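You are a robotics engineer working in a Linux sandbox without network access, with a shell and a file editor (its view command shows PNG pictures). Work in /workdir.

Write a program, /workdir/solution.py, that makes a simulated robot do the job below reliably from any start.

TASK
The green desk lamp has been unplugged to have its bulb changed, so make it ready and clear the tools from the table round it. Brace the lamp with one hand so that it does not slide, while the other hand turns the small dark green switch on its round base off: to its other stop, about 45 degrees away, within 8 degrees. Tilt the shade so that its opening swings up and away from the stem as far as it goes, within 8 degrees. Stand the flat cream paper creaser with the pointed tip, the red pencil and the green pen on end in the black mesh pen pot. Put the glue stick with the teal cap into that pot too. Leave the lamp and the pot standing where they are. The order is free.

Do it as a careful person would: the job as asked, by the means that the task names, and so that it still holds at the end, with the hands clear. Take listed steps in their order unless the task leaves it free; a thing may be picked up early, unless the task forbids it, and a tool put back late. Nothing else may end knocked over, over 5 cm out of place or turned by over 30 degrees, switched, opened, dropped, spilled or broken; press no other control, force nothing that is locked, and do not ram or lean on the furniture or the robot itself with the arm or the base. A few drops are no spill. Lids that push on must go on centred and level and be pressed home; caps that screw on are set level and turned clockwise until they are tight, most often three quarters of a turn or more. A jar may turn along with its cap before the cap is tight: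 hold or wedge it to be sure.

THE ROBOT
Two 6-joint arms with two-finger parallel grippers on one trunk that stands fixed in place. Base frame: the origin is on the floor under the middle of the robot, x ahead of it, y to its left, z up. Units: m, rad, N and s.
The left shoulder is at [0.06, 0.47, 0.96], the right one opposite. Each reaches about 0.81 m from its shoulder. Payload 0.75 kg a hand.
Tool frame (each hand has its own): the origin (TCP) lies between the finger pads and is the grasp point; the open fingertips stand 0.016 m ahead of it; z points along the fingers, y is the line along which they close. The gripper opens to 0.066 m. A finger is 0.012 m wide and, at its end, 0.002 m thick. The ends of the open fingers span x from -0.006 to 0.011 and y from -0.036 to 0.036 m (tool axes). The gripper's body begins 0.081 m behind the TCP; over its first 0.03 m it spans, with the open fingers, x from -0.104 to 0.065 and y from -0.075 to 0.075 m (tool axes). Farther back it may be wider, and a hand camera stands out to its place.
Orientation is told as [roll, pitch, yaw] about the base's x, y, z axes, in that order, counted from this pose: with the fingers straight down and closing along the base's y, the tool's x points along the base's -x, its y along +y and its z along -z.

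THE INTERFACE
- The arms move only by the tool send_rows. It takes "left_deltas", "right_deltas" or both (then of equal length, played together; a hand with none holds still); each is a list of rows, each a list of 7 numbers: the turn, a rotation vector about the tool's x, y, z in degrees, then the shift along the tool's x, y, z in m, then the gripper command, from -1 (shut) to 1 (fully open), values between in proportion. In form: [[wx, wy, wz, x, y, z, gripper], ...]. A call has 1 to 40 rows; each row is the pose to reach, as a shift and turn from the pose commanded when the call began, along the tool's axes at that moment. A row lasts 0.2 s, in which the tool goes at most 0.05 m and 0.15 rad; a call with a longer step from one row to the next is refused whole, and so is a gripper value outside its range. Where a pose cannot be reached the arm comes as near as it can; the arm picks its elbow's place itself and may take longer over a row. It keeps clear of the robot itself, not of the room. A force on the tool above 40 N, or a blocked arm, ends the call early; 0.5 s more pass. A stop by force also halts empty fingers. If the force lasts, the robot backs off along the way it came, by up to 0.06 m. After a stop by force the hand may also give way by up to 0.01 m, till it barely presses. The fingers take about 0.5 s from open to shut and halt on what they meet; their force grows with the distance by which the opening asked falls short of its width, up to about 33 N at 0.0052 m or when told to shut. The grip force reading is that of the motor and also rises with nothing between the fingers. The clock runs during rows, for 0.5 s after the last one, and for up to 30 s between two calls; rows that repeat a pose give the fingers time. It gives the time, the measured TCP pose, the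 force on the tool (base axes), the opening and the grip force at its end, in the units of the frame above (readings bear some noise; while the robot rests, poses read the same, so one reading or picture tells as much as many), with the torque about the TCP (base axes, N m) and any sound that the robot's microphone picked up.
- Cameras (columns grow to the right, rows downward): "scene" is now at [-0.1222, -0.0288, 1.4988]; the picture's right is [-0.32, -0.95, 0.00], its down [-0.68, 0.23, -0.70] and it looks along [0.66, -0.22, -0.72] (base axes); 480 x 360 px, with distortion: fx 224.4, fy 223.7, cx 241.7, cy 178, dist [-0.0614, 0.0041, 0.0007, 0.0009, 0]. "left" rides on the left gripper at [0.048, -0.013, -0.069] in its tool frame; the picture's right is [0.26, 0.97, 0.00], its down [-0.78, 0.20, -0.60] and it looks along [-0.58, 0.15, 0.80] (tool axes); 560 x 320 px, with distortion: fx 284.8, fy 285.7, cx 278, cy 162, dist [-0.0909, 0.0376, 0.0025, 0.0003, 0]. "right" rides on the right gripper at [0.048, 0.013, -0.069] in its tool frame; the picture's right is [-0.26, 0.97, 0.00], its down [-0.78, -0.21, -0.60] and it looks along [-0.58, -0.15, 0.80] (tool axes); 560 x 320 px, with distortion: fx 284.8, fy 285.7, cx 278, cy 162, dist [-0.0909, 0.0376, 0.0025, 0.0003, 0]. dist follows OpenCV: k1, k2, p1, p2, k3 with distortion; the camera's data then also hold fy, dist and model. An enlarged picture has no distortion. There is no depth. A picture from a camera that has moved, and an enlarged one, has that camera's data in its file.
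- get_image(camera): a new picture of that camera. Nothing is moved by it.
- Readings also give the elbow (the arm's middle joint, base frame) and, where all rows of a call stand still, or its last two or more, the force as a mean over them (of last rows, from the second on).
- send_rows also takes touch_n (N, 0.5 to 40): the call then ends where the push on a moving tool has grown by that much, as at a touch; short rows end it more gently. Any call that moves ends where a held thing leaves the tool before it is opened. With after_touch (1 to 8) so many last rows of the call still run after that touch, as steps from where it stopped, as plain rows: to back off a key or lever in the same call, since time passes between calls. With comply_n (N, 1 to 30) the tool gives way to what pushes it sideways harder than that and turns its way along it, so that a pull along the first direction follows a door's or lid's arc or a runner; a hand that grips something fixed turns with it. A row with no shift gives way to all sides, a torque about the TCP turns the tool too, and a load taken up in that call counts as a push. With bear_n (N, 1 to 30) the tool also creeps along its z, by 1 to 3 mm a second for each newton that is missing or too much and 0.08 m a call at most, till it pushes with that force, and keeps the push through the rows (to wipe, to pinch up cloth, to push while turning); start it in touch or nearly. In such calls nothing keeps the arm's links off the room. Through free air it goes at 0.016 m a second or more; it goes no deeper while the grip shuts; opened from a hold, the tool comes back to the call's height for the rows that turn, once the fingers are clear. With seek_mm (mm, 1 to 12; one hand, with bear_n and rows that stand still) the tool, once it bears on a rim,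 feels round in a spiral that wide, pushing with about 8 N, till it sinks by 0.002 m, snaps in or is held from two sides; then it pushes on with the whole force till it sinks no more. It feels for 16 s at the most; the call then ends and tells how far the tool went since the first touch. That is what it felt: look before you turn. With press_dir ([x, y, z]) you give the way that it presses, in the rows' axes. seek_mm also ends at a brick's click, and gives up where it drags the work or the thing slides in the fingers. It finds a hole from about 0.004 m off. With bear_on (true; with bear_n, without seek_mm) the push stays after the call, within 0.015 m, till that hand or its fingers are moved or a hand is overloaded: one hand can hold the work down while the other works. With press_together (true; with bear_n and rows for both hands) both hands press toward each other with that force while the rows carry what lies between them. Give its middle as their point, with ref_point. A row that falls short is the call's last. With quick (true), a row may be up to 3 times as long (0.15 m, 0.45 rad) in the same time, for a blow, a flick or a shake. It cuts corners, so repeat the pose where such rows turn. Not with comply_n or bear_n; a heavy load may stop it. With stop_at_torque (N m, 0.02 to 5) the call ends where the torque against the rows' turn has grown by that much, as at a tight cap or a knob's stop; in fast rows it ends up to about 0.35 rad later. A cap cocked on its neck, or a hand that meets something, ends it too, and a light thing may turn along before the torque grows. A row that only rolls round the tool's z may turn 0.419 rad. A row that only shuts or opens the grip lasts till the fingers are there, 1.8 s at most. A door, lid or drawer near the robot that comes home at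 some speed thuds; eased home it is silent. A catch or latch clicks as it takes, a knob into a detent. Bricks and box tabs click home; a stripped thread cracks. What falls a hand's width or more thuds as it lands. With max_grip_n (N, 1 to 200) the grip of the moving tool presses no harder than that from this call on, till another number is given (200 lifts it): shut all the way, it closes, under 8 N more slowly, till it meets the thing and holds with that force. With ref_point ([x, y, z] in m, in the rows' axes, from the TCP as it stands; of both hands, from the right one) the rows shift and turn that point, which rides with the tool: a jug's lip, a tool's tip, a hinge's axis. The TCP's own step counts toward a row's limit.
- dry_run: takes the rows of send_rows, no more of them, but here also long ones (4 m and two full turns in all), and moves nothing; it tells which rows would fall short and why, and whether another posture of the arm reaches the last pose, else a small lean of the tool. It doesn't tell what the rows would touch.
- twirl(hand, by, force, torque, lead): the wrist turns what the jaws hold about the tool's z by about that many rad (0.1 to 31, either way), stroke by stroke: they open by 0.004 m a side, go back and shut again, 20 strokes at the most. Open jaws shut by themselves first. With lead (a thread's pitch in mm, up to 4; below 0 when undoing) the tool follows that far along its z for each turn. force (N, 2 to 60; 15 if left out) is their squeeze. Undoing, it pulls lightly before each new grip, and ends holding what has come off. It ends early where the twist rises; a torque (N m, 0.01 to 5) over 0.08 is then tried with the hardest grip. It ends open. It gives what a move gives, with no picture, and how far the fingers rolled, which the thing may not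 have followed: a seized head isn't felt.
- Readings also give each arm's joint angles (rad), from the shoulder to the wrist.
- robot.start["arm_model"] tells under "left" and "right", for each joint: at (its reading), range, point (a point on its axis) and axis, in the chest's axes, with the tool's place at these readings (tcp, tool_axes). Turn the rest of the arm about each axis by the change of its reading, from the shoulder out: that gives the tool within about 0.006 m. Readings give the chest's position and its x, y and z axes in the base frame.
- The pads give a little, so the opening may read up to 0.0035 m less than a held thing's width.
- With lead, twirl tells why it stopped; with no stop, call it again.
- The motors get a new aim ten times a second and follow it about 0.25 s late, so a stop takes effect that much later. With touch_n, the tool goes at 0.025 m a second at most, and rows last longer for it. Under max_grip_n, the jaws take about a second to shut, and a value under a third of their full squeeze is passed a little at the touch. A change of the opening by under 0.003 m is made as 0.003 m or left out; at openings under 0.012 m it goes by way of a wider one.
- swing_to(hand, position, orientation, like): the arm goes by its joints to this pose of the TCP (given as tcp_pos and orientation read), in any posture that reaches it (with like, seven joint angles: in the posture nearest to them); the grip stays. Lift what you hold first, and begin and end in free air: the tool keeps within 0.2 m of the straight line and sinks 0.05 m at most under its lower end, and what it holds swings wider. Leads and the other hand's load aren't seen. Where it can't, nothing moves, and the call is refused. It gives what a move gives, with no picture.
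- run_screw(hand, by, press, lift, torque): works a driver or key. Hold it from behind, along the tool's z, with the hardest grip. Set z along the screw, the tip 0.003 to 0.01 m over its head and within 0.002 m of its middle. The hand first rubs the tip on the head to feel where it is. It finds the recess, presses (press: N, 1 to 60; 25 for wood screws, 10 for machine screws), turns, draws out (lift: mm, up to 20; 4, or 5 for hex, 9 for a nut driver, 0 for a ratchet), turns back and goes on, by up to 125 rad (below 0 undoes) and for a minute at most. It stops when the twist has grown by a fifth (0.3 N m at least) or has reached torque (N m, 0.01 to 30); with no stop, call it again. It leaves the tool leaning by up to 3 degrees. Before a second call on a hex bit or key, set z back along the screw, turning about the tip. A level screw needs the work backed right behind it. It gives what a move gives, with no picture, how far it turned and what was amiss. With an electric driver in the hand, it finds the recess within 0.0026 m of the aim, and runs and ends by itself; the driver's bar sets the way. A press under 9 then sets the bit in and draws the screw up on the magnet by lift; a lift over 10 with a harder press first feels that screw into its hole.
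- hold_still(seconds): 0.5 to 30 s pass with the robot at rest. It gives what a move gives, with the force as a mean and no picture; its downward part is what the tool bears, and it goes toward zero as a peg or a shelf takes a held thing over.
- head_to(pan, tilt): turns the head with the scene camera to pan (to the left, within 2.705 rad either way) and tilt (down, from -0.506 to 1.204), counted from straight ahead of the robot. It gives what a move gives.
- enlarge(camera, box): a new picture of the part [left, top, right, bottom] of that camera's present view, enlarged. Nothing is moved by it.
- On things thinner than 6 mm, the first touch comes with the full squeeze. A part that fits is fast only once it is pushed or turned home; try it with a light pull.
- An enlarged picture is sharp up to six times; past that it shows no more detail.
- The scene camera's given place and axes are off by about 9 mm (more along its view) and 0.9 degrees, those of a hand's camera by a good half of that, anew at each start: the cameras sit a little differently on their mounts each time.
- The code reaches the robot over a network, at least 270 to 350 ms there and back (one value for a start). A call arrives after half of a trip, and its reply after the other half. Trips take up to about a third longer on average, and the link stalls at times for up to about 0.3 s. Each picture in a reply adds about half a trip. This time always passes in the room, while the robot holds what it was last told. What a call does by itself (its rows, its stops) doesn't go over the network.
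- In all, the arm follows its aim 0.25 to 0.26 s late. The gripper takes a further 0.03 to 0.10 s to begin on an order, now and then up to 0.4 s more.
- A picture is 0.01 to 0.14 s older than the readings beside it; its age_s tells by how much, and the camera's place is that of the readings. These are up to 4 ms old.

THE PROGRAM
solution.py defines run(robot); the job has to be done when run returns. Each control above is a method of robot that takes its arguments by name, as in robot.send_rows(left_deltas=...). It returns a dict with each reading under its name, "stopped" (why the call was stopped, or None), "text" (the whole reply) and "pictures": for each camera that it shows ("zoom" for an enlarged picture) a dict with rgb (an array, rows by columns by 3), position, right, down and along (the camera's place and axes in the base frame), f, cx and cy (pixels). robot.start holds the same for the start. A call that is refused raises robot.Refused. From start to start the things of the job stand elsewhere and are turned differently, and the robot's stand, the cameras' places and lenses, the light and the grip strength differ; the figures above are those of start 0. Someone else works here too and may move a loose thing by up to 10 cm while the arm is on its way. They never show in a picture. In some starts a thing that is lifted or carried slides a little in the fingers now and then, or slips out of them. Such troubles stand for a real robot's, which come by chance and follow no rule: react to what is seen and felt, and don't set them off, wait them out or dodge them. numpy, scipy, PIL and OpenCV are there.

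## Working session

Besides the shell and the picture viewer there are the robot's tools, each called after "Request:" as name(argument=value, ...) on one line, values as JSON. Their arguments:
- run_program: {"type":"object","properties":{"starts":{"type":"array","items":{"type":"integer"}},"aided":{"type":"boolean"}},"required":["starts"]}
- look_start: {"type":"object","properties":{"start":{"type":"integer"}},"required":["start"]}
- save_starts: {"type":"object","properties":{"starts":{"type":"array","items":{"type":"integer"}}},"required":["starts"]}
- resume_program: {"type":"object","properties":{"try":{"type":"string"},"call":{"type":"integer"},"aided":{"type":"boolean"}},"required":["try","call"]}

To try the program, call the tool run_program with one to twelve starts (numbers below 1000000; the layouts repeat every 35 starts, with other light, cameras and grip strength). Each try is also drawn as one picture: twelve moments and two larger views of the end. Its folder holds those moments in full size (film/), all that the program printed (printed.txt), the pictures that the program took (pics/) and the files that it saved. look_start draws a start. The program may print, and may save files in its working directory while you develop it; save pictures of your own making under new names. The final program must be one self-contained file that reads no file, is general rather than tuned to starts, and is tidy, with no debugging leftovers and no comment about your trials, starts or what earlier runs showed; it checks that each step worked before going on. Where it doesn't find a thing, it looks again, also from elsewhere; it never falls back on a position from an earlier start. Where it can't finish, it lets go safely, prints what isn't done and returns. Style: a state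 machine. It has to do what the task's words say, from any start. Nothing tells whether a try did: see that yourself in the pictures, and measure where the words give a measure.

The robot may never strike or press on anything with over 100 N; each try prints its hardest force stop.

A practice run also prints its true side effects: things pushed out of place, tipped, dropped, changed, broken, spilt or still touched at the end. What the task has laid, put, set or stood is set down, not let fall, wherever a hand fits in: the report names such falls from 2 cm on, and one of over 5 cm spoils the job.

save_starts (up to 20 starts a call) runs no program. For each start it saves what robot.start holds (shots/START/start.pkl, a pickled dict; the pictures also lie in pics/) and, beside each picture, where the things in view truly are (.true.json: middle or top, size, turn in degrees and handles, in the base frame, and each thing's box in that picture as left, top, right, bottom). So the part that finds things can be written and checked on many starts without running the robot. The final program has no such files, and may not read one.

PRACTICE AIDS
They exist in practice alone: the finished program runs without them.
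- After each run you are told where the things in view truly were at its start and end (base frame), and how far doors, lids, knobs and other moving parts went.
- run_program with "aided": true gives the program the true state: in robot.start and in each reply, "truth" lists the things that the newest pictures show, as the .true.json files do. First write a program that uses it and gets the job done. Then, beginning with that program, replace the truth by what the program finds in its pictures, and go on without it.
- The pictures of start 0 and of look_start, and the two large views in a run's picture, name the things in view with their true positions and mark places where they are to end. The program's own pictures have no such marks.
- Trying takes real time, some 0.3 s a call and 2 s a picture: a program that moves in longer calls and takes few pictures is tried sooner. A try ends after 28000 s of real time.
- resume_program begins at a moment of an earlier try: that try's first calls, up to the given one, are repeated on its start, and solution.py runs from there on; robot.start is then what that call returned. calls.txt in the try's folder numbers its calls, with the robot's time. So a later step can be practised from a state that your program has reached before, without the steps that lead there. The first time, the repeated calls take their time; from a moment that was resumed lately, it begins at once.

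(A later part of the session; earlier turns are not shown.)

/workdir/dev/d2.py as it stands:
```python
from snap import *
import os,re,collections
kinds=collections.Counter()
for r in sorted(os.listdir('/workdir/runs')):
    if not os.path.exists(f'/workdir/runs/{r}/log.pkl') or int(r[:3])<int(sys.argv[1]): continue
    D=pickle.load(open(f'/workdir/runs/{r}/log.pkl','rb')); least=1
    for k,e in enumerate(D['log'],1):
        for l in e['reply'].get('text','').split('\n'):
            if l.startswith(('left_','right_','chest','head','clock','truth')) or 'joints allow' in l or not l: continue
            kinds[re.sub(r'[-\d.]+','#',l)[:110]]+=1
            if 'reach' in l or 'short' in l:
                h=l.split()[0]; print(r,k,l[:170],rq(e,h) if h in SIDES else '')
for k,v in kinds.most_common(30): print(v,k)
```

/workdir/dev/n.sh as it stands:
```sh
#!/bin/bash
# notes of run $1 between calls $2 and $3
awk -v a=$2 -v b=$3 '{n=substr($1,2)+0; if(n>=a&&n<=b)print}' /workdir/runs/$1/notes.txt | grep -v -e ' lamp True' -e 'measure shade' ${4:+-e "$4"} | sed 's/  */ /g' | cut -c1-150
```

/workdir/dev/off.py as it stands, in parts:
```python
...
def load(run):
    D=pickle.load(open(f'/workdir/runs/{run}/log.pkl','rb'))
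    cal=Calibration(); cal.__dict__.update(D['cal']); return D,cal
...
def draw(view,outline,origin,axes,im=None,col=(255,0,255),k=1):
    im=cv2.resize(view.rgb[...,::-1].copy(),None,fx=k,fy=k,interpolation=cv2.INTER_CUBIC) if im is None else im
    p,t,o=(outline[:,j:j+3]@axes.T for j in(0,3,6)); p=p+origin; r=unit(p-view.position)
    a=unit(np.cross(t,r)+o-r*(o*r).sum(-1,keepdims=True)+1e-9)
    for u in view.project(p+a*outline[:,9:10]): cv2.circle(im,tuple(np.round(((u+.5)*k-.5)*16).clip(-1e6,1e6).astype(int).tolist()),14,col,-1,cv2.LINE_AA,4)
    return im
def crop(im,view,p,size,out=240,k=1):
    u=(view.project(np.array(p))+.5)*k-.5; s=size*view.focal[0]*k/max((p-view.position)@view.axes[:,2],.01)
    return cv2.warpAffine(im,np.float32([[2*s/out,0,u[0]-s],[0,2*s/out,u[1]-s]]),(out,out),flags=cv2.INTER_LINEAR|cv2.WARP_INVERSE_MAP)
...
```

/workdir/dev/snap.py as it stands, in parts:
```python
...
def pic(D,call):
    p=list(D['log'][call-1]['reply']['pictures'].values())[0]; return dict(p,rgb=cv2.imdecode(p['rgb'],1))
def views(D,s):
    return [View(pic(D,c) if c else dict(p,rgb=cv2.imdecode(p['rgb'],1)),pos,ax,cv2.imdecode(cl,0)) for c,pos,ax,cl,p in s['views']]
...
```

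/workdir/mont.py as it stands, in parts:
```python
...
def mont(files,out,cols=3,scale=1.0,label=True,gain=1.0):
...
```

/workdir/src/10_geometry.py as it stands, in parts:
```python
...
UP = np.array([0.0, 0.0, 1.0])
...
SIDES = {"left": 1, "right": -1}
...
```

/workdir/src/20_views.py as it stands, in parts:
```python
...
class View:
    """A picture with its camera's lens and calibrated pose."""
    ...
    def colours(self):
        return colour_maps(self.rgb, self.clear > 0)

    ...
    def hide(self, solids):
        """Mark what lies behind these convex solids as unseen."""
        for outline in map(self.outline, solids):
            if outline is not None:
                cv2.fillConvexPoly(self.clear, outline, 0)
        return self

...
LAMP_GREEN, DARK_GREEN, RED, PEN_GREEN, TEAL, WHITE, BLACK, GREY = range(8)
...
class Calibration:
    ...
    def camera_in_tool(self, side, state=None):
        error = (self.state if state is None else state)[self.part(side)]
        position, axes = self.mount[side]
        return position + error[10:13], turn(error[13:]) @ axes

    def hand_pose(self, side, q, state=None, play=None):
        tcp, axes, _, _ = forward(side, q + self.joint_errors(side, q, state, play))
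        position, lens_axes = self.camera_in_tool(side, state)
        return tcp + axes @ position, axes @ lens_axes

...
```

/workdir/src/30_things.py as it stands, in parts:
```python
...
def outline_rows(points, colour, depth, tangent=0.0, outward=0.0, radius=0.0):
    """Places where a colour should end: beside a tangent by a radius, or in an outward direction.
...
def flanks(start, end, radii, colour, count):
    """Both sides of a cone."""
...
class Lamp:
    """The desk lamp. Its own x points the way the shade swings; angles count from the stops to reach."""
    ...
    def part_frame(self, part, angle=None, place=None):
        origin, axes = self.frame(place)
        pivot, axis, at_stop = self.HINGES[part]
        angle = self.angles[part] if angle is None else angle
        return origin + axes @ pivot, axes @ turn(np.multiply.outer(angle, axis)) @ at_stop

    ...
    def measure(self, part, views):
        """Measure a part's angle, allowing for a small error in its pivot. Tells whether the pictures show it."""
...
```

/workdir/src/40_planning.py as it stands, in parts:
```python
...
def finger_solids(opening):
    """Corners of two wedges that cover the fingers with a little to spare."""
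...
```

Request:
run_program(starts=[130,131,132,133,134,135,136,137,138,139,164], aided=true)

```text
start 130: the program ran to its end; ended at 739 s after 245 calls; force stops 0; side effects: none; picture: runs/022_start130/film.png
truly, at the start (base frame, m): green desk lamp middle [0.53, -0.063, 0.939], turned -90.0 degrees; lamp shade middle [0.492, -0.083, 1.063], turned to 0.0 degrees (shut -35.0, open 20.0); bone folder middle [0.49, -0.293, 0.752], turned -103.0 degrees; pen pot middle [0.442, 0.28, 0.799], turned -65.0 degrees; pencil middle [0.318, 0.27, 0.754], turned -57.0 degrees; pen middle [0.343, 0.1, 0.755], turned 46.0 degrees; glue stick middle [0.34, -0.107, 0.798], turned 171.0 degrees
truly, at the end (base frame, m): green desk lamp middle [0.529, -0.064, 0.939], turned -91.0 degrees; lamp shade middle [0.463, -0.083, 1.094], turned to -33.7 degrees (shut -35.0, open 20.0); bone folder middle [0.457, 0.26, 0.839], turned -37.0 degrees; pen pot middle [0.442, 0.28, 0.799], turned -65.0 degrees; pencil middle [0.461, 0.296, 0.831], turned -109.0 degrees; pen middle [0.44, 0.276, 0.813], turned 51.0 degrees; glue stick middle [0.433, 0.295, 0.802], turned -78.0 degrees
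truly, parts that move: lamp shade turns from -35 (shut) to 20 (open) degrees: 0 at the start, -35 to 0.5 on the way, -33.7 at the end; lamp switch turns from 0 (shut) to 45 (open) degrees: 45 at the start, 0 to 45 on the way, -0 at the end; glue gun trigger slides from 0 (shut) to 12 (open) mm: -0 at the start, -0 to -0 on the way, -0 at the end
The job is done.

start 131: the program ran to its end; ended at 754 s after 253 calls; force stops 0; side effects: none; picture: runs/022_start131/film.png
truly, at the start (base frame, m): green desk lamp middle [0.567, -0.13, 0.939], turned 16.0 degrees; lamp switch middle [0.506, -0.166, 0.79], turned to 45.0 degrees (shut 0.0, open 45.0); lamp shade middle [0.597, -0.161, 1.063], turned to 0.1 degrees (shut -35.0, open 20.0); bone folder middle [0.506, -0.337, 0.752], turned 18.0 degrees; pen pot middle [0.531, 0.043, 0.799], turned -18.0 degrees; pencil middle [0.388, 0.251, 0.754], turned 98.0 degrees; pen middle [0.373, -0.06, 0.755], turned -35.0 degrees; glue stick middle [0.375, -0.175, 0.798], turned 180.0 degrees
truly, at the end (base frame, m): green desk lamp middle [0.568, -0.13, 0.939], turned 17.0 degrees; lamp switch middle [0.504, -0.176, 0.782], turned to -0.0 degrees (shut 0.0, open 45.0); lamp shade middle [0.606, -0.188, 1.095], turned to -34.7 degrees (shut -35.0, open 20.0); bone folder middle [0.521, 0.045, 0.827], turned 4.0 degrees; pen pot middle [0.531, 0.043, 0.799], turned -18.0 degrees; pencil middle [0.55, 0.043, 0.826], turned 144.0 degrees; pen middle [0.518, 0.035, 0.815], turned 106.0 degrees; glue stick middle [0.539, 0.027, 0.802], turned 0.0 degrees
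truly, parts that move: lamp switch turns from 0 (shut) to 45 (open) degrees: 45 at the start, 0 to 45 on the way, -0 at the end; lamp shade turns from -35 (shut) to 20 (open) degrees: 0.1 at the start, -35 to 0.7 on the way, -34.7 at the end; glue gun switch slides from 0 (shut) to 7 (open) mm: 0 at the start, 0 to 0 on the way, 0 at the end; glue gun trigger slides from 0 (shut) to 12 (open) mm: -0 at the start, -0 to -0 on the way, -0 at the end
The job is done.

start 132: the program ran to its end; ended at 778 s after 264 calls; force stops 0; side effects: none; picture: runs/022_start132/film.png
truly, at the start (base frame, m): green desk lamp middle [0.534, -0.059, 0.939], turned -96.0 degrees; lamp shade middle [0.494, -0.075, 1.063], turned to 0.0 degrees (shut -35.0, open 20.0); bone folder middle [0.497, -0.311, 0.752], turned -107.0 degrees; pen pot middle [0.382, 0.305, 0.799], turned -95.0 degrees; pencil middle [0.449, 0.122, 0.754], turned 158.0 degrees; pen middle [0.314, -0.01, 0.755], turned -102.0 degrees; glue stick middle [0.404, -0.042, 0.798], turned -130.0 degrees
truly, at the end (base frame, m): green desk lamp middle [0.534, -0.059, 0.939], turned -97.0 degrees; lamp switch middle [0.517, 0.019, 0.782], turned to -0.0 degrees (shut 0.0, open 45.0); lamp shade middle [0.465, -0.07, 1.095], turned to -34.8 degrees (shut -35.0, open 20.0); bone folder middle [0.393, 0.285, 0.831], turned -75.0 degrees; pen pot middle [0.382, 0.305, 0.799], turned -95.0 degrees; pencil middle [0.407, 0.295, 0.831], turned 99.0 degrees; pen middle [0.38, 0.301, 0.813], turned 65.0 degrees; glue stick middle [0.363, 0.305, 0.802], turned 139.0 degrees
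truly, parts that move: lamp shade turns from -35 (shut) to 20 (open) degrees: 0 at the start, -35 to 0.7 on the way, -34.8 at the end; lamp switch turns from 0 (shut) to 45 (open) degrees: 45 at the start, 0 to 45 on the way, -0 at the end; glue gun trigger slides from 0 (shut) to 12 (open) mm: -0 at the start, -0 to -0 on the way, -0 at the end
The job is done.

start 133: the program ran to its end; ended at 755 s after 256 calls; force stops 0; side effects: none; picture: runs/022_start133/film.png
truly, at the start (base frame, m): green desk lamp middle [0.53, -0.03, 0.939], turned -90.0 degrees; lamp switch middle [0.512, 0.039, 0.79], turned to 45.0 degrees (shut 0.0, open 45.0); lamp shade middle [0.492, -0.05, 1.063], turned to 0.1 degrees (shut -35.0, open 20.0); bone folder middle [0.449, -0.231, 0.752], turned 19.0 degrees; pen pot middle [0.454, 0.19, 0.799], turned -143.0 degrees; pencil middle [0.292, 0.314, 0.754], turned 89.0 degrees; pen middle [0.361, -0.003, 0.755], turned -41.0 degrees; glue stick middle [0.416, -0.128, 0.798], turned -160.0 degrees
truly, at the end (base frame, m): green desk lamp middle [0.529, -0.033, 0.939], turned -92.0 degrees; lamp switch middle [0.506, 0.043, 0.782], turned to -0.0 degrees (shut 0.0, open 45.0); lamp shade middle [0.462, -0.05, 1.095], turned to -34.2 degrees (shut -35.0, open 20.0); bone folder middle [0.472, 0.174, 0.839], turned 99.0 degrees; pen pot middle [0.454, 0.19, 0.799], turned -143.0 degrees; pencil middle [0.446, 0.186, 0.829], turned 28.0 degrees; pen middle [0.445, 0.19, 0.813], turned 52.0 degrees; glue stick middle [0.455, 0.171, 0.802], turned 169.0 degrees
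truly, parts that move: lamp switch turns from 0 (shut) to 45 (open) degrees: 45 at the start, 0 to 45 on the way, -0 at the end; lamp shade turns from -35 (shut) to 20 (open) degrees: 0.1 at the start, -35 to 0.7 on the way, -34.2 at the end
The job is done.

start 134: the program ran to its end; ended at 964 s after 325 calls; force stops 0; side effects: none; picture: runs/022_start134/film.png
truly, at the start (base frame, m): green desk lamp middle [0.53, -0.03, 0.939], turned -90.0 degrees; lamp switch middle [0.512, 0.039, 0.79], turned to 45.0 degrees (shut 0.0, open 45.0); lamp shade middle [0.492, -0.05, 1.063], turned to 0.1 degrees (shut -35.0, open 20.0); bone folder middle [0.4, -0.245, 0.752], turned 165.0 degrees; pen pot middle [0.469, 0.26, 0.799], turned -57.0 degrees; pencil middle [0.344, 0.263, 0.754], turned -60.0 degrees; pen middle [0.34, -0.141, 0.755], turned 9.0 degrees; glue stick middle [0.449, -0.159, 0.798], turned 152.0 degrees
truly, at the end (base frame, m): green desk lamp middle [0.53, -0.033, 0.939], turned -91.0 degrees; lamp switch middle [0.506, 0.043, 0.782], turned to -0.0 degrees (shut 0.0, open 45.0); lamp shade middle [0.464, -0.051, 1.093], turned to -32.8 degrees (shut -35.0, open 20.0); bone folder middle [0.454, 0.263, 0.829], turned 37.0 degrees; pen pot middle [0.469, 0.26, 0.799], turned -57.0 degrees; pencil middle [0.498, 0.247, 0.839], turned 108.0 degrees; pen middle [0.476, 0.258, 0.813], turned -46.0 degrees; glue stick middle [0.47, 0.239, 0.802], turned 21.0 degrees
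truly, parts that move: lamp switch turns from 0 (shut) to 45 (open) degrees: 45 at the start, -0 to 45 on the way, -0 at the end; lamp shade turns from -35 (shut) to 20 (open) degrees: 0.1 at the start, -35 to 0.7 on the way, -32.8 at the end; glue gun trigger slides from 0 (shut) to 12 (open) mm: -0 at the start, -0 to -0 on the way, -0 at the end
Setback in take: the fingers missed the pen.
The job is done.

start 135: the program ran to its end; ended at 1018 s after 343 calls; force stops 0; side effects: none; picture: runs/022_start135/film.png
truly, at the start (base frame, m): green desk lamp middle [0.468, -0.084, 0.939], turned 149.0 degrees; lamp switch middle [0.536, -0.104, 0.79], turned to 45.0 degrees (shut 0.0, open 45.0); lamp shade middle [0.47, -0.041, 1.063], turned to 0.1 degrees (shut -35.0, open 20.0); bone folder middle [0.3, -0.319, 0.752], turned -107.0 degrees; pen pot middle [0.38, 0.184, 0.799], turned -121.0 degrees; pencil middle [0.318, 0.311, 0.754], turned -179.0 degrees; pen middle [0.267, 0.111, 0.755], turned 81.0 degrees; glue stick middle [0.307, 0.002, 0.798], turned 50.0 degrees
truly, at the end (base frame, m): green desk lamp middle [0.465, -0.084, 0.939], turned 149.0 degrees; lamp switch middle [0.542, -0.1, 0.782], turned to -0.0 degrees (shut 0.0, open 45.0); lamp shade middle [0.482, -0.017, 1.094], turned to -34.0 degrees (shut -35.0, open 20.0); bone folder middle [0.381, 0.153, 0.839], turned -89.0 degrees; pen pot middle [0.38, 0.184, 0.799], turned -121.0 degrees; pencil middle [0.408, 0.17, 0.839], turned -17.0 degrees; pen middle [0.377, 0.181, 0.813], turned 39.0 degrees; glue stick middle [0.363, 0.198, 0.802], turned -134.0 degrees
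truly, parts that move: lamp switch turns from 0 (shut) to 45 (open) degrees: 45 at the start, 0 to 45 on the way, -0 at the end; lamp shade turns from -35 (shut) to 20 (open) degrees: 0.1 at the start, -35 to 1.6 on the way, -34 at the end; glue gun switch slides from 0 (shut) to 7 (open) mm: 0 at the start, 0 to 0 on the way, 0 at the end; glue gun trigger slides from 0 (shut) to 12 (open) mm: -0 at the start, -0 to -0 on the way, -0 at the end
Setback in take: the left arm was stopped: stopped in row 7 (left hand): the held thing left the tool; the commanded pose is now the measured one.
The job is done.

start 136: the program ran to its end; ended at 838 s after 275 calls; force stops 0; side effects: none; picture: runs/022_start136/film.png
truly, at the start (base frame, m): green desk lamp middle [0.425, -0.015, 0.939], turned 179.0 degrees; lamp switch middle [0.494, 0.001, 0.79], turned to 45.0 degrees (shut 0.0, open 45.0); lamp shade middle [0.406, 0.023, 1.063], turned to 0.1 degrees (shut -35.0, open 20.0); bone folder middle [0.293, -0.256, 0.752], turned 65.0 degrees; pen pot middle [0.463, 0.152, 0.799], turned 88.0 degrees; pencil middle [0.36, 0.238, 0.754], turned 62.0 degrees; pen middle [0.303, 0.115, 0.755], turned -160.0 degrees; glue stick middle [0.394, -0.216, 0.798], turned -139.0 degrees
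truly, at the end (base frame, m): green desk lamp middle [0.424, -0.016, 0.939], turned 179.0 degrees; lamp switch middle [0.499, 0.008, 0.782], turned to -0.0 degrees (shut 0.0, open 45.0); lamp shade middle [0.406, 0.051, 1.095], turned to -34.7 degrees (shut -35.0, open 20.0); bone folder middle [0.441, 0.144, 0.839], turned 28.0 degrees; pen pot middle [0.463, 0.152, 0.799], turned 88.0 degrees; pencil middle [0.487, 0.163, 0.84], turned 110.0 degrees; pen middle [0.472, 0.149, 0.814], turned -67.0 degrees; glue stick middle [0.463, 0.13, 0.802], turned 89.0 degrees
truly, parts that move: lamp switch turns from 0 (shut) to 45 (open) degrees: 45 at the start, 0 to 45 on the way, -0 at the end; lamp shade turns from -35 (shut) to 20 (open) degrees: 0.1 at the start, -35 to 0.7 on the way, -34.7 at the end
The job is done.

start 137: the program ran to its end; ended at 782 s after 255 calls; force stops 0; side effects: none; picture: runs/022_start137/film.png
truly, at the start (base frame, m): green desk lamp middle [0.48, -0.03, 0.939], turned -90.0 degrees; lamp switch middle [0.462, 0.039, 0.79], turned to 45.0 degrees (shut 0.0, open 45.0); lamp shade middle [0.442, -0.05, 1.063], turned to 0.1 degrees (shut -35.0, open 20.0); bone folder middle [0.465, -0.234, 0.752], turned 102.0 degrees; pen pot middle [0.387, 0.228, 0.799], turned 81.0 degrees; pencil middle [0.396, 0.128, 0.754], turned 180.0 degrees; pen middle [0.309, -0.026, 0.755], turned -179.0 degrees; glue stick middle [0.259, -0.141, 0.798], turned -79.0 degrees
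truly, at the end (base frame, m): green desk lamp middle [0.479, -0.032, 0.939], turned -91.0 degrees; lamp switch middle [0.454, 0.043, 0.782], turned to -0.0 degrees (shut 0.0, open 45.0); lamp shade middle [0.412, -0.05, 1.095], turned to -34.4 degrees (shut -35.0, open 20.0); bone folder middle [0.369, 0.228, 0.826], turned 35.0 degrees; pen pot middle [0.387, 0.228, 0.799], turned 81.0 degrees; pencil middle [0.36, 0.24, 0.833], turned 40.0 degrees; pen middle [0.376, 0.215, 0.816], turned -59.0 degrees; glue stick middle [0.397, 0.216, 0.802], turned 11.0 degrees
truly, parts that move: lamp switch turns from 0 (shut) to 45 (open) degrees: 45 at the start, 0 to 45 on the way, -0 at the end; lamp shade turns from -35 (shut) to 20 (open) degrees: 0.1 at the start, -35 to 0.6 on the way, -34.4 at the end
The job is done.

start 138: the program ran to its end; ended at 647 s after 226 calls; force stops 0; side effects: none; picture: runs/022_start138/film.png
truly, at the start (base frame, m): green desk lamp middle [0.51, -0.012, 0.941], turned 112.0 degrees; lamp shade middle [0.539, 0.021, 1.063], turned to 1.0 degrees (shut -35.0, open 20.0); bone folder middle [0.44, -0.277, 0.752], turned -86.0 degrees; pen pot middle [0.472, 0.212, 0.799], turned -164.0 degrees; pencil middle [0.379, 0.371, 0.754], turned -15.0 degrees; pen middle [0.31, 0.074, 0.755], turned -93.0 degrees; glue stick middle [0.329, -0.03, 0.798], turned -19.0 degrees
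truly, at the end (base frame, m): green desk lamp middle [0.505, -0.011, 0.941], turned 112.0 degrees; lamp switch middle [0.555, -0.071, 0.783], turned to -0.0 degrees (shut 0.0, open 45.0); lamp shade middle [0.563, 0.034, 1.096], turned to -34.7 degrees (shut -35.0, open 20.0); bone folder middle [0.461, 0.212, 0.827], turned -30.0 degrees; pen pot middle [0.472, 0.212, 0.799], turned -164.0 degrees; pencil middle [0.474, 0.212, 0.833], turned 92.0 degrees; pen middle [0.479, 0.212, 0.812], turned 141.0 degrees; glue stick middle [0.49, 0.224, 0.802], turned 69.0 degrees
truly, parts that move: lamp shade turns from -35 (shut) to 20 (open) degrees: 1 at the start, -35 to 2.3 on the way, -34.7 at the end; lamp switch turns from 0 (shut) to 45 (open) degrees: 45 at the start, 0 to 45 on the way, -0 at the end
The job is done.

start 139: the program ran to its end; ended at 961 s after 331 calls; force stops 0; side effects: none; picture: runs/022_start139/film.png
truly, at the start (base frame, m): green desk lamp middle [0.58, -0.03, 0.939], turned -90.0 degrees; lamp shade middle [0.542, -0.05, 1.063], turned to 0.1 degrees (shut -35.0, open 20.0); bone folder middle [0.516, -0.316, 0.752], turned -160.0 degrees; pen pot middle [0.484, 0.215, 0.799], turned 113.0 degrees; pencil middle [0.396, 0.22, 0.754], turned -91.0 degrees; pen middle [0.386, -0.035, 0.755], turned 43.0 degrees; glue stick middle [0.401, -0.147, 0.798], turned 135.0 degrees
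truly, at the end (base frame, m): green desk lamp middle [0.579, -0.03, 0.939], turned -91.0 degrees; lamp switch middle [0.555, 0.045, 0.782], turned to -0.0 degrees (shut 0.0, open 45.0); lamp shade middle [0.513, -0.048, 1.095], turned to -34.5 degrees (shut -35.0, open 20.0); bone folder middle [0.493, 0.227, 0.828], turned -160.0 degrees; pen pot middle [0.484, 0.215, 0.799], turned 113.0 degrees; pencil middle [0.515, 0.218, 0.839], turned 33.0 degrees; pen middle [0.494, 0.214, 0.813], turned -55.0 degrees; glue stick middle [0.485, 0.195, 0.802], turned -129.0 degrees
truly, parts that move: lamp shade turns from -35 (shut) to 20 (open) degrees: 0.1 at the start, -35 to 0.8 on the way, -34.5 at the end; lamp switch turns from 0 (shut) to 45 (open) degrees: 45 at the start, -0 to 45 on the way, -0 at the end
Setback in take: the right arm was stopped: stopped in row 9 (right hand): the held thing left the tool; the commanded pose is now the measured one.
Setback in reach: the pencil is not where it was.
The job is done.

start 164: the program ran to its end; ended at 731 s after 229 calls; force stops 0; side effects: none; picture: runs/022_start164/film.png
truly, at the start (base frame, m): green desk lamp middle [0.573, -0.056, 0.943], turned 162.0 degrees; lamp shade middle [0.566, -0.01, 1.063], turned to 1.7 degrees (shut -35.0, open 20.0); bone folder middle [0.447, -0.293, 0.752], turned -140.0 degrees; pen pot middle [0.366, 0.233, 0.799], turned 170.0 degrees; pencil middle [0.354, 0.133, 0.754], turned -173.0 degrees; pen middle [0.36, 0.029, 0.755], turned -81.0 degrees; glue stick middle [0.384, -0.107, 0.798], turned -15.0 degrees
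truly, at the end (base frame, m): green desk lamp middle [0.574, -0.052, 0.944], turned 161.0 degrees; lamp switch middle [0.649, -0.06, 0.784], turned to -0.0 degrees (shut 0.0, open 45.0); lamp shade middle [0.581, 0.025, 1.095], turned to -34.3 degrees (shut -35.0, open 20.0); bone folder middle [0.375, 0.206, 0.839], turned -92.0 degrees; pen pot middle [0.366, 0.233, 0.799], turned 170.0 degrees; pencil middle [0.386, 0.231, 0.828], turned -45.0 degrees; pen middle [0.366, 0.228, 0.813], turned 50.0 degrees; glue stick middle [0.348, 0.234, 0.802], turned -63.0 degrees
truly, parts that move: lamp shade turns from -35 (shut) to 20 (open) degrees: 1.7 at the start, -34.5 to 2.7 on the way, -34.3 at the end; lamp switch turns from 0 (shut) to 45 (open) degrees: 45 at the start, 0 to 45 on the way, -0 at the end; glue gun trigger slides from 0 (shut) to 12 (open) mm: -0 at the start, -0 to -0 on the way, -0 at the end; glue gun switch slides from 0 (shut) to 7 (open) mm: 0 at the start, 0 to 0 on the way, 0 at the end
The job is done.
```

View /workdir/runs/022_start135/film.png

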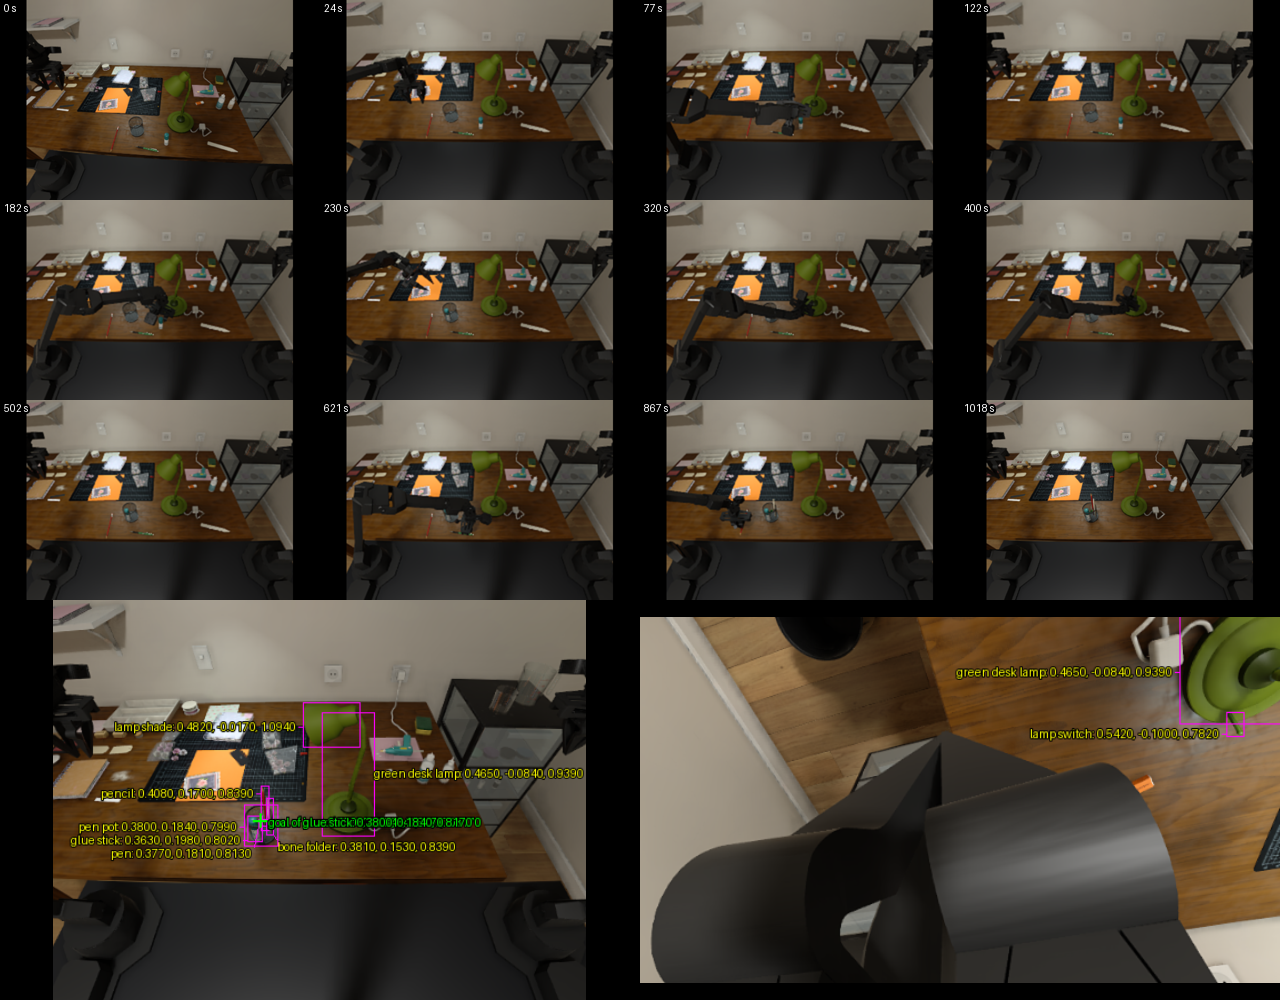

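```bash
cd /workdir/dev && for r in 022_start134 022_start135 022_start139; do echo "--- $r"; grep -n -e '!!' -e '==' /workdir/runs/$r/notes.txt | awk '{print $1,$3,$4,$5}' | sed 's/^[0-9]*://' | tr '\n' ';' | cut -c1-1500; echo; done; python3 d2.py 22 | head -20
```

```text
--- 022_start134
#0 calibrate None t0;#45 choose None t120;#45 reach glue stick;#49 take glue stick;#55 put_down glue stick;#64 review glue stick;#69 choose glue stick;#69 reach glue stick;#74 take glue stick;#83 aim glue stick;#87 insert glue stick;#93 release glue stick;#96 check_pot glue stick;#104 choose glue stick;#104 brace switch t310;#111 push switch t339;#126 check_part switch t380;#129 review switch t387;#135 choose switch t402;#135 brace shade t402;#142 push shade t432;#156 check_part shade t481;#159 review shade t489;#165 choose shade t505;#165 reach pen t505;#169 take pen t524;#173 the fingers missed;#173 recover pen t535;#174 review pen t537;#179 choose pen t546;#179 reach pen t546;#183 take pen t564;#191 put_down pen t580;#197 review pen t598;#202 choose pen t609;#202 reach pen t609;#207 take pen t631;#216 aim pen t649;#220 insert pen t666;#226 release pen t682;#229 check_pot pen t693;#237 choose pen t705;#237 reach paper creaser;#241 take paper creaser;#249 put_down paper creaser;#256 review paper creaser;#261 choose paper creaser;#261 reach paper creaser;#265 take paper creaser;#273 aim paper creaser;#277 insert paper creaser;#283 release paper creaser;#286 check_pot paper creaser;#294 choose paper creaser;#294 reach pencil t866;#298 take pencil t888;#306 aim pencil t906;#310 insert pencil t925;#314 release pencil t935;#317 check_pot pencil t945;#325 choose pencil t960;#325 report pencil t960;

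--- 022_start135
#0 calibrate None t0;#45 choose None t124;#45 reach glue stick;#50 take glue stick;#59 aim glue stick;#62 insert glue stick;#66 release glue stick;#69 check_pot glue stick;#77 choose glue stick;#77 brace switch t238;#85 push switch t270;#98 check_part switch t306;#101 review switch t313;#108 choose switch t331;#108 brace switch t331;#116 push switch t359;#128 check_part switch t392;#131 review switch t400;#138 choose switch t418;#138 brace switch t418;#145 push switch t444;#157 check_part switch t477;#160 review switch t484;#167 choose switch t502;#167 brace shade t502;#175 push shade t535;#188 check_part shade t579;#192 review shade t590;#198 choose shade t605;#198 reach pen t605;#202 take pen t621;#207 the left arm;#207 recover pen t635;#208 review pen t637;#213 choose pen t644;#213 reach pen t644;#217 take pen t660;#225 aim pen t676;#228 insert pen t687;#232 release pen t697;#235 check_pot pen t708;#243 choose pen t723;#243 reach paper creaser;#247 take paper creaser;#254 aim paper creaser;#261 insert paper creaser;#268 release paper creaser;#271 check_pot paper creaser;#279 choose paper creaser;#279 reach pencil t828;#283 take pencil t846;#292 aim pencil t867;#295 insert pencil t880;#300 release pencil t894;#303 check_pot pencil t906;#311 choose pencil t918;#311 brace switch t918;#321 push switch t956;#333 check_part switch t990;#336 review switch t997;#343 choose switch t1016;#343 report switch t1016;

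--- 022_start139
#0 calibrate None t0;#45 choose None t119;#45 reach glue stick;#49 take glue stick;#55 put_down glue stick;#64 review glue stick;#70 choose glue stick;#70 reach glue stick;#74 take glue stick;#80 aim glue stick;#83 insert glue stick;#87 release glue stick;#90 check_pot glue stick;#98 choose glue stick;#98 brace switch t297;#107 push switch t329;#122 check_part switch t376;#125 review switch t383;#131 choose switch t399;#131 brace shade t399;#139 push shade t430;#152 check_part shade t477;#155 review shade t485;#162 choose shade t504;#162 reach pen t504;#166 take pen t522;#173 put_down pen t536;#180 review pen t554;#185 choose pen t563;#185 reach pen t563;#189 take pen t578;#195 aim pen t591;#198 insert pen t604;#204 release pen t618;#207 check_pot pen t629;#215 choose pen t644;#215 reach paper creaser;#219 take paper creaser;#226 the right arm;#226 recover paper creaser;#227 review paper creaser;#232 choose paper creaser;#232 reach paper creaser;#236 take paper creaser;#243 put_down paper creaser;#249 review paper creaser;#254 choose paper creaser;#254 reach paper creaser;#258 take paper creaser;#264 aim paper creaser;#267 insert paper creaser;#273 release paper creaser;#276 check_pot paper creaser;#285 choose paper creaser;#285 reach pencil t831;#289 take pencil t849;#295 aim pencil t861;#298 insert pencil t874;#303 release pencil t885;#306 check_pot pencil t895;#314 choose pencil t909;#314 reach pencil t909;#318 the pencil is;#318 recover pencil t930;#319 review pencil t934

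789 # times; it has an f, cx and cy of its own
440 taken
11 heard: click
1 stopped in row # (left hand): the held thing left the tool; the commanded pose is now the measured one
1 stopped in row # (right hand): the held thing left the tool; the commanded pose is now the measured one
```

```bash
cd /workdir/dev && ./n.sh 022_start135 77 167 | grep -v -e ' table ' -e ' pot ' | cut -c1-130; ./n.sh 022_start135 311 343 | grep -v -e ' table ' -e ' pot ' | cut -c1-130; grep -h -c 'brace switch' /workdir/runs/02*/notes.txt | tr '\n' ' '
```

```text
#77 inpot glue stick c0.60 s2.00 [364,199,802] [-0.02 -0.06 1. ] T[363,198,802] y-134 t0
#77 == choose glue stick t238 cpu76 mb349
#77 == brace switch t238 cpu76 mb349
#77 push r az60 t30 1.93 [0. 0.] brace l az-36 t70 2.21 [465,-84,835]
#78 l open 0.04 0.05
#80 l [424,-53,856] miss [1,0,2] F3 n3
#81 look 1 False [0,0,0]
#82 offset [-1,0,-1]
#83 l [462,-84,834] miss [-2,0,-1] F4 n9
#84 l [464,-84,835] miss [1,1,1] F7 n2
#85 l open 0.00 0.01
#85 == push switch t270 cpu78 mb349
#86 r open 0.00 0.00
#87 r [510,-138,868] miss [-1,1,2] F2 n2
#88 look -1 True [-1,1,-1]
#89 offset [0,0,0]
#90 r [524,-116,815] miss [-1,0,-2] F2 n9
#91 r [526,-116,816] miss [0,0,-1] F13 n2
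#92 r [538,-112,814] miss [0,-1,0] F5 n2
#93 r [543,-107,810] miss [0,-1,0] F2 n2
#94 r [548,-105,806] miss [0,-1,0] F6 n2
#95 r [551,-102,804] miss [-1,1,3] F7 n2
#96 r [552,-102,804] miss [-1,3,6] F5 n2
#97 r [545,-107,804] miss [0,-2,-5] F7 n9
#98 r [530,-130,849] miss [-1,0,-3] F5 n9
#98 == check_part switch t306 cpu80 mb349
#99 look -1 True [1,-1,0]
#100 r [301,-471,1158] miss [0,-1,0] F10 n2
#101 measure switch True 40.72 -0.00
#101 == review switch t313 cpu81 mb349
#102 l open 0.03 0.03
#103 l [426,-53,854] miss [2,1,0] F11 n9
#105 l [299,471,1160] miss [-2,1,3] F3 n3
#108 == choose switch t331 cpu83 mb349
#108 == brace switch t331 cpu83 mb349
#108 push r az60 t30 1.96 [0. 0.] brace l az-36 t70 2.20 [467,-83,835]
#109 l open 0.04 0.05
#111 l [425,-53,855] miss [0,-1,1] F4 n3
#112 look 1 False [0,0,0]
#113 offset [1,-2,3]
#114 l [467,-85,837] miss [0,1,-1] F3 n9
#115 l [467,-85,838] miss [0,1,0] F3 n2
#116 l open 0.00 0.01
#116 == push switch t359 cpu86 mb349
#117 r open 0.00 0.00
#118 r [517,-136,867] miss [1,0,1] F3 n2
#119 look -1 True [0,1,-1]
#120 offset [1,1,1]
#121 r [529,-115,819] miss [0,-1,0] F5 n9
#122 r [539,-109,815] miss [-1,0,0] F7 n2
#123 r [545,-107,812] miss [-1,0,0] F12 n2
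#124 r [549,-105,807] miss [-1,0,-1] F9 n2
#125 r [552,-102,804] miss [-2,1,0] F13 n2
#126 r [554,-101,806] miss [-1,2,3] F2 n2
#127 r [548,-105,808] miss [0,-1,-3] F16 n9
#128 r [532,-130,852] miss [-2,-1,-3] F7 n9
#128 == check_part switch t392 cpu87 mb349
#129 look -1 True [1,0,1]
#130 r [300,-470,1157] miss [-1,0,-1] F4 n2
#131 measure switch True 39.03 -0.00
#131 == review switch t400 cpu88 mb349
#132 l open 0.03 0.03
#133 l [428,-54,857] miss [2,0,0] F12 n9
#135 l [300,470,1160] miss [-1,0,2] F2 n4
#138 == choose switch t418 cpu91 mb349
#138 == brace switch t418 cpu91 mb349
#138 push r az60 t30 1.96 [0. 0.] brace l az-36 t70 2.20 [467,-83,835]
#139 l open 0.04 0.04
#141 l [426,-54,853] miss [1,-1,-1] F7 n3
#142 look 1 False [0,0,0]
#143 offset [0,-1,0]
#144 l [465,-84,836] miss [-1,1,0] F9 n9
#145 l open 0.00 0.01
#145 == push switch t444 cpu94 mb349
#146 r open 0.00 0.00
#147 r [517,-135,866] miss [0,1,0] F5 n2
#148 look -1 True [0,1,0]
#149 offset [1,1,1]
#150 r [528,-115,820] miss [-1,0,0] F2 n9
#151 r [539,-110,814] miss [-1,-1,-1] F9 n2
#152 r [545,-106,813] miss [-1,0,0] F7 n2
#153 r [549,-106,807] miss [-1,-1,-2] F2 n2
#154 r [553,-104,805] miss [-1,-2,-1] F6 n2
#155 r [554,-102,806] miss [1,-1,1] F6 n2
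#156 r [549,-107,807] miss [1,-1,-3] F17 n9
#157 r [533,-131,851] miss [-2,-1,-4] F7 n9
#157 == check_part switch t477 cpu96 mb349
#158 look -1 True [0,0,0]
#159 r [300,-471,1158] miss [-1,-1,0] F7 n2
#160 measure switch True 50.56 -0.00
#160 == review switch t484 cpu97 mb349
#161 l open 0.03 0.03
#162 l [426,-53,856] miss [1,0,2] F10 n9
#164 l [300,470,1160] miss [-1,0,2] F6 n3
#167 == choose switch t502 cpu100 mb349
#167 == brace shade t502 cpu100 mb349
#167 push l az-15 t105 1.24 [0.015 0. ] brace r az72 t90 4.59 [454,-99,977]
#311 inpot glue stick c0.58 s2.00 [364,199,802] [-0.02 -0.06 1. ] T[363,198,802] y-134 t0
#311 inpot pen c0.60 s2.00 [376,178,813] [ 0.45 0.35 -0.82] T[377,181,813] y39 t94
#311 inpot paper creaser c0.27 s2.00 [380,154,839] [ 0.01 0.07 -1. ] T[381,153,839] y-89 t93
#311 inpot pencil c0.76 s2.00 [407,169,839] [ 0.14 -0.05 0.99] T[408,170,839] y-17 t83
#311 == choose pencil t918 cpu177 mb407
#311 == brace switch t918 cpu177 mb407
#311 push r az75 t30 1.77 [0. 0.] brace l az-36 t70 2.22 [461,-83,835]
#312 l open 0.04 0.05
#314 l [417,-53,853] miss [-1,0,0] F1 n4
#315 look 1 False [0,0,0]
#316 offset [1,0,0]
#317 l [461,-86,837] miss [0,-1,2] F16 n9
#318 l [461,-86,837] miss [0,-1,2] F4 n2
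#319 l [460,-86,835] miss [-1,-1,0] F4 n2
#320 l [460,-85,834] miss [-1,0,-1] F2 n2
#321 l open 0.00 0.01
#321 == push switch t956 cpu180 mb407
#322 r open 0.00 0.00
#323 r [513,-144,867] miss [4,0,1] F8 n2
#324 look -1 True [0,1,-1]
#325 offset [0,-1,2]
#326 r [517,-122,817] miss [-1,-1,0] F10 n9
#327 r [532,-115,813] miss [0,1,-2] F5 n2
#328 r [538,-113,813] miss [0,0,-1] F10 n2
#329 r [544,-109,807] miss [0,1,-1] F10 n2
#330 r [547,-107,804] miss [-1,1,1] F16 n2
#331 r [547,-108,801] miss [-2,2,0] F11 n2
#332 r [540,-111,805] miss [0,0,-1] F5 n9
#333 r [535,-136,854] miss [2,1,1] F14 n9
#333 == check_part switch t990 cpu181 mb407
#334 look -1 True [0,0,0]
#335 r [301,-471,1160] miss [0,-1,2] F3 n2
#336 measure switch True 3.54 -0.00
#336 == review switch t997 cpu182 mb407
#337 l open 0.03 0.03
#338 l [420,-53,851] miss [0,0,-2] F11 n9
#340 l [301,471,1158] miss [1,1,0] F2 n4
#343 == choose switch t1016 cpu185 mb407
#343 == report switch t1016 cpu185 mb407
1 1 1 1 1 1 1 0 1 1 1 1 1 1 1 1 1 1 1 1 1 1 1 4 1 1 1 1 1 
```

```bash
cd /workdir/dev && rm -f ../v/a.png && cat > s1.py <<'EOF'
from snap import *
r='022_start135'
D,cal=load(r)
ims=[]
for call in (101,160,336):
    s=[s for s in D['snap'] if s['call']==call and s['kind']=='part'][0]
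    V=views(D,s)
    L=Lamp(); L.place=s['place']
    for v in V:
        im=(255*(v.rgb[...,::-1]/255.)**.6).astype(np.uint8); im[v.clear==0]=im[v.clear==0]*[1,.8,.8]
        raw=im.copy()
        im=draw(v,Lamp.OUTLINES['switch'],s['found']['centre'],s['found']['axes'],im)
        im=draw(v,Lamp.OUTLINES['switch'],*L.part_frame('switch',0.0),im,col=(255,255,0))
        cm=cv2.cvtColor((np.nan_to_num(v.colours[DARK_GREEN])*255).astype(np.uint8),cv2.COLOR_GRAY2BGR)
        for x in (raw,im,cm): ims.append(crop(x,v,s['found']['centre'],.06,210))
mont(ims,'/workdir/v/a.png',6)
EOF
python3 s1.py
```

```text
(no output)
```

View /workdir/v/a.png

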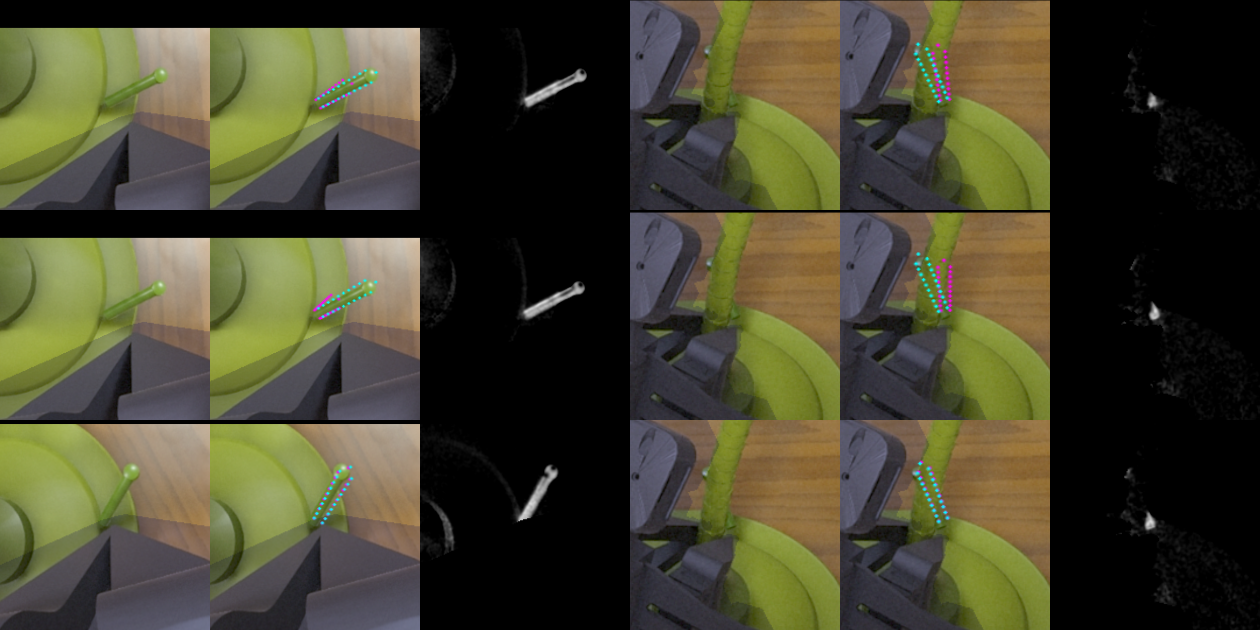

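```bash
cd /workdir/dev && cat > c8.py <<'EOF'
from snap import *
import os,re
cases=[]
for r in sorted(os.listdir('/workdir/runs')):
    if not os.path.exists(f'/workdir/runs/{r}/log.pkl') or int(r[:3])<14: continue
    D,cal=load(r); notes=open(f'/workdir/runs/{r}/notes.txt').read()
    tr={int(c):float(t) for c,ok,ang,t in re.findall(r'#(\d+) +measure switch (\w+) ([-\d.]+) ([-\d.]+)',notes)}
    for s in D['snap']:
        if s['kind']=='part' and s['name']=='switch' and s['call'] in tr:
            V=views(D,s)
            cases.append((r,s['call'],[(v.picture,v.position,v.axes,v.clear) for v in V],s['place'],tr[s['call']]))
            # the same pair of views before the push: lever at 45 degrees
            d=[d for d in D['desk'] if d['state']=='push' and d['call']<s['call']][-1]
            if d['lamp'][1]['switch']>0.7 and not any(c<s['call'] for c in tr):
                k=[k for k in range(d['call']+1,s['call']) if D['log'][k-1]['control']=='get_image'][0]
                e=D['log'][k]; cal.state,cal.play=e['cal']; name=D['log'][k-1]['kw']['camera']; side=SIDES[name]
                q=np.delete(np.array(e['state'][name+'_joint angles']),2); p=pic(D,k)
                clear=View(p,*cal.camera_in_tool(side)).hide(finger_solids(0.0)).clear
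                h=View(p,*cal.hand_pose(side,q),clear)
                cases.append((r,k,[(h.picture,h.position,h.axes,h.clear)],s['place'],45.0))
pickle.dump(cases,open('c8.pkl','wb')); print(len(cases))
EOF
python3 c8.py && cat > c9.py <<'EOF'
from snap import *
cases=pickle.load(open('c8.pkl','rb'))
def outl(n,tips=(39,)):
    return np.r_[flanks(2*UP,36*UP,(2.6,3.5),DARK_GREEN,10), outline_rows([t*UP for t in tips]*n,DARK_GREEN,6,outward=UP)]
variants={'1':outl(1),'4':outl(4),'7':outl(7)}
for r,c,V,place,true in cases[int(sys.argv[1])::2]:
    V=[View(*v) for v in V]; out=[]
    for n,o in variants.items():
        L=Lamp(); L.place=place; Lamp.OUTLINES['switch']=o; L.angles['switch']=9
        ok=L.measure('switch',V); out.append(round(np.degrees(L.angles['switch'])-true) if ok else None)
    print(r[4:].replace('start','')+f'#{c}',round(true),*out,flush=True)
EOF
(python3 c9.py 0 > o0.txt &  python3 c9.py 1 > o1.txt; wait); cat o0.txt o1.txt | awk '{bad=0; for(i=3;i<=NF;i++) if($i=="None"||$i>5||$i<-5) bad=1; if(bad) print}' | tr '\n' ';'; cat o0.txt o1.txt | awk '{for(i=3;i<=NF;i++) if($i!="None"){s[$2,i]+=($i<0?-$i:$i);n[$2,i]++}} END{for(k in s) print k,n[k],s[k]/n[k]}' | sort
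```

```text
135Traceback (most recent call last):
  File "/workdir/dev/c9.py", line 10, in <module>
    ok=L.measure('switch',V); out.append(round(np.degrees(L.angles['switch'])-true) if ok else None)
  File "<string>", line 741, in measure
  File "<string>", line 599, in sight
  File "<string>", line 587, in search
  File "<string>", line 595, in score
  File "<string>", line 737, in poses
  File "<string>", line 656, in part_frame
  File "<string>", line 651, in frame
ValueError: matmul: Input operand 1 has a mismatch in its core dimension 0, with gufunc signature (n?,k),(k,m?)->(n?,m?) (size 2 is different from 0)
Traceback (most recent call last):
  File "/workdir/dev/c9.py", line 10, in <module>
    ok=L.measure('switch',V); out.append(round(np.degrees(L.angles['switch'])-true) if ok else None)
  File "<string>", line 741, in measure
  File "<string>", line 599, in sight
  File "<string>", line 587, in search
  File "<string>", line 595, in score
  File "<string>", line 737, in poses
  File "<string>", line 656, in part_frame
  File "<string>", line 651, in frame
ValueError: matmul: Input operand 1 has a mismatch in its core dimension 0, with gufunc signature (n?,k),(k,m?)->(n?,m?) (size 2 is different from 0)
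```

```bash
cd /workdir/dev && sed -i 's/L.place=place;/L.place=np.r_[place,0,0][:5];/' c9.py && (python3 c9.py 0 > o0.txt &  python3 c9.py 1 > o1.txt; wait); cat o0.txt o1.txt | awk '{bad=0; for(i=3;i<=NF;i++) if($i=="None"||$i>5||$i<-5) bad=1; if(bad) print}' | tr '\n' ';'; cat o0.txt o1.txt | awk '{for(i=3;i<=NF;i++) if($i!="None"){s[$2" "i]+=($i<0?-$i:$i);n[$2" "i]++}} END{for(k in s) print k,n[k],s[k]/n[k]}' | sort
```

```text
18#107 0 0 4 -6;24#105 45 None None None;24#114 45 None None None;24#332 45 None None None;24#368 45 None None None;24#404 45 None -5 -6;24#532 45 -4 -5 None;34#99 45 -17 -7 -17;9#104 45 -6 -6 -6;22#78 45 None None None;24#81 45 None None None;31#105 45 -12 -16 -16;32#84 45 9 -2 -3;11#84 45 -4 -6 -7;15#119 45 None None None;26#110 45 None None None;27#102 45 -14 -22 -21;31#95 45 None None None;32#107 45 2 2 10;111#106 45 -5 3 9;112#107 45 -2 -6 5;116#87 45 -5 -9 -8;118#89 45 9 -1 -1;140#87 45 6 7 14;122#88 45 None None None;124#104 45 -22 -23 -23;125#84 45 -6 -6 -7;127#85 45 None -1 4;128#116 45 15 -2 0;129#86 45 None None None;130#96 0 3 5 7;135#101 0 41 7 3;135#131 0 39 -7 65;136#110 45 None None None;138#85 45 None None None;164#86 45 -14 -21 -36;17#77 45 -3 -5 -6;20#82 45 -6 -7 -7;19#109 45 None None None;24#90 45 None None None;24#324 45 None None None;24#360 45 None None None;24#395 45 None None None;24#524 45 None None None;120#101 0 1 -1 9;123#102 0 4 5 11;127#98 0 -6 -1 -1;128#131 0 4 2 9;129#101 0 None None None;129#110 0 5 6 6;156#107 45 -8 -9 -10;133#112 45 -13 -14 -14;135#88 45 26 17 13;135#160 0 51 66 65;0 3 63 3.69841
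0 4 63 3.03175
0 5 63 4.68254
45 3 50 5.2
45 4 52 5.15385
45 5 51 6.17647
```

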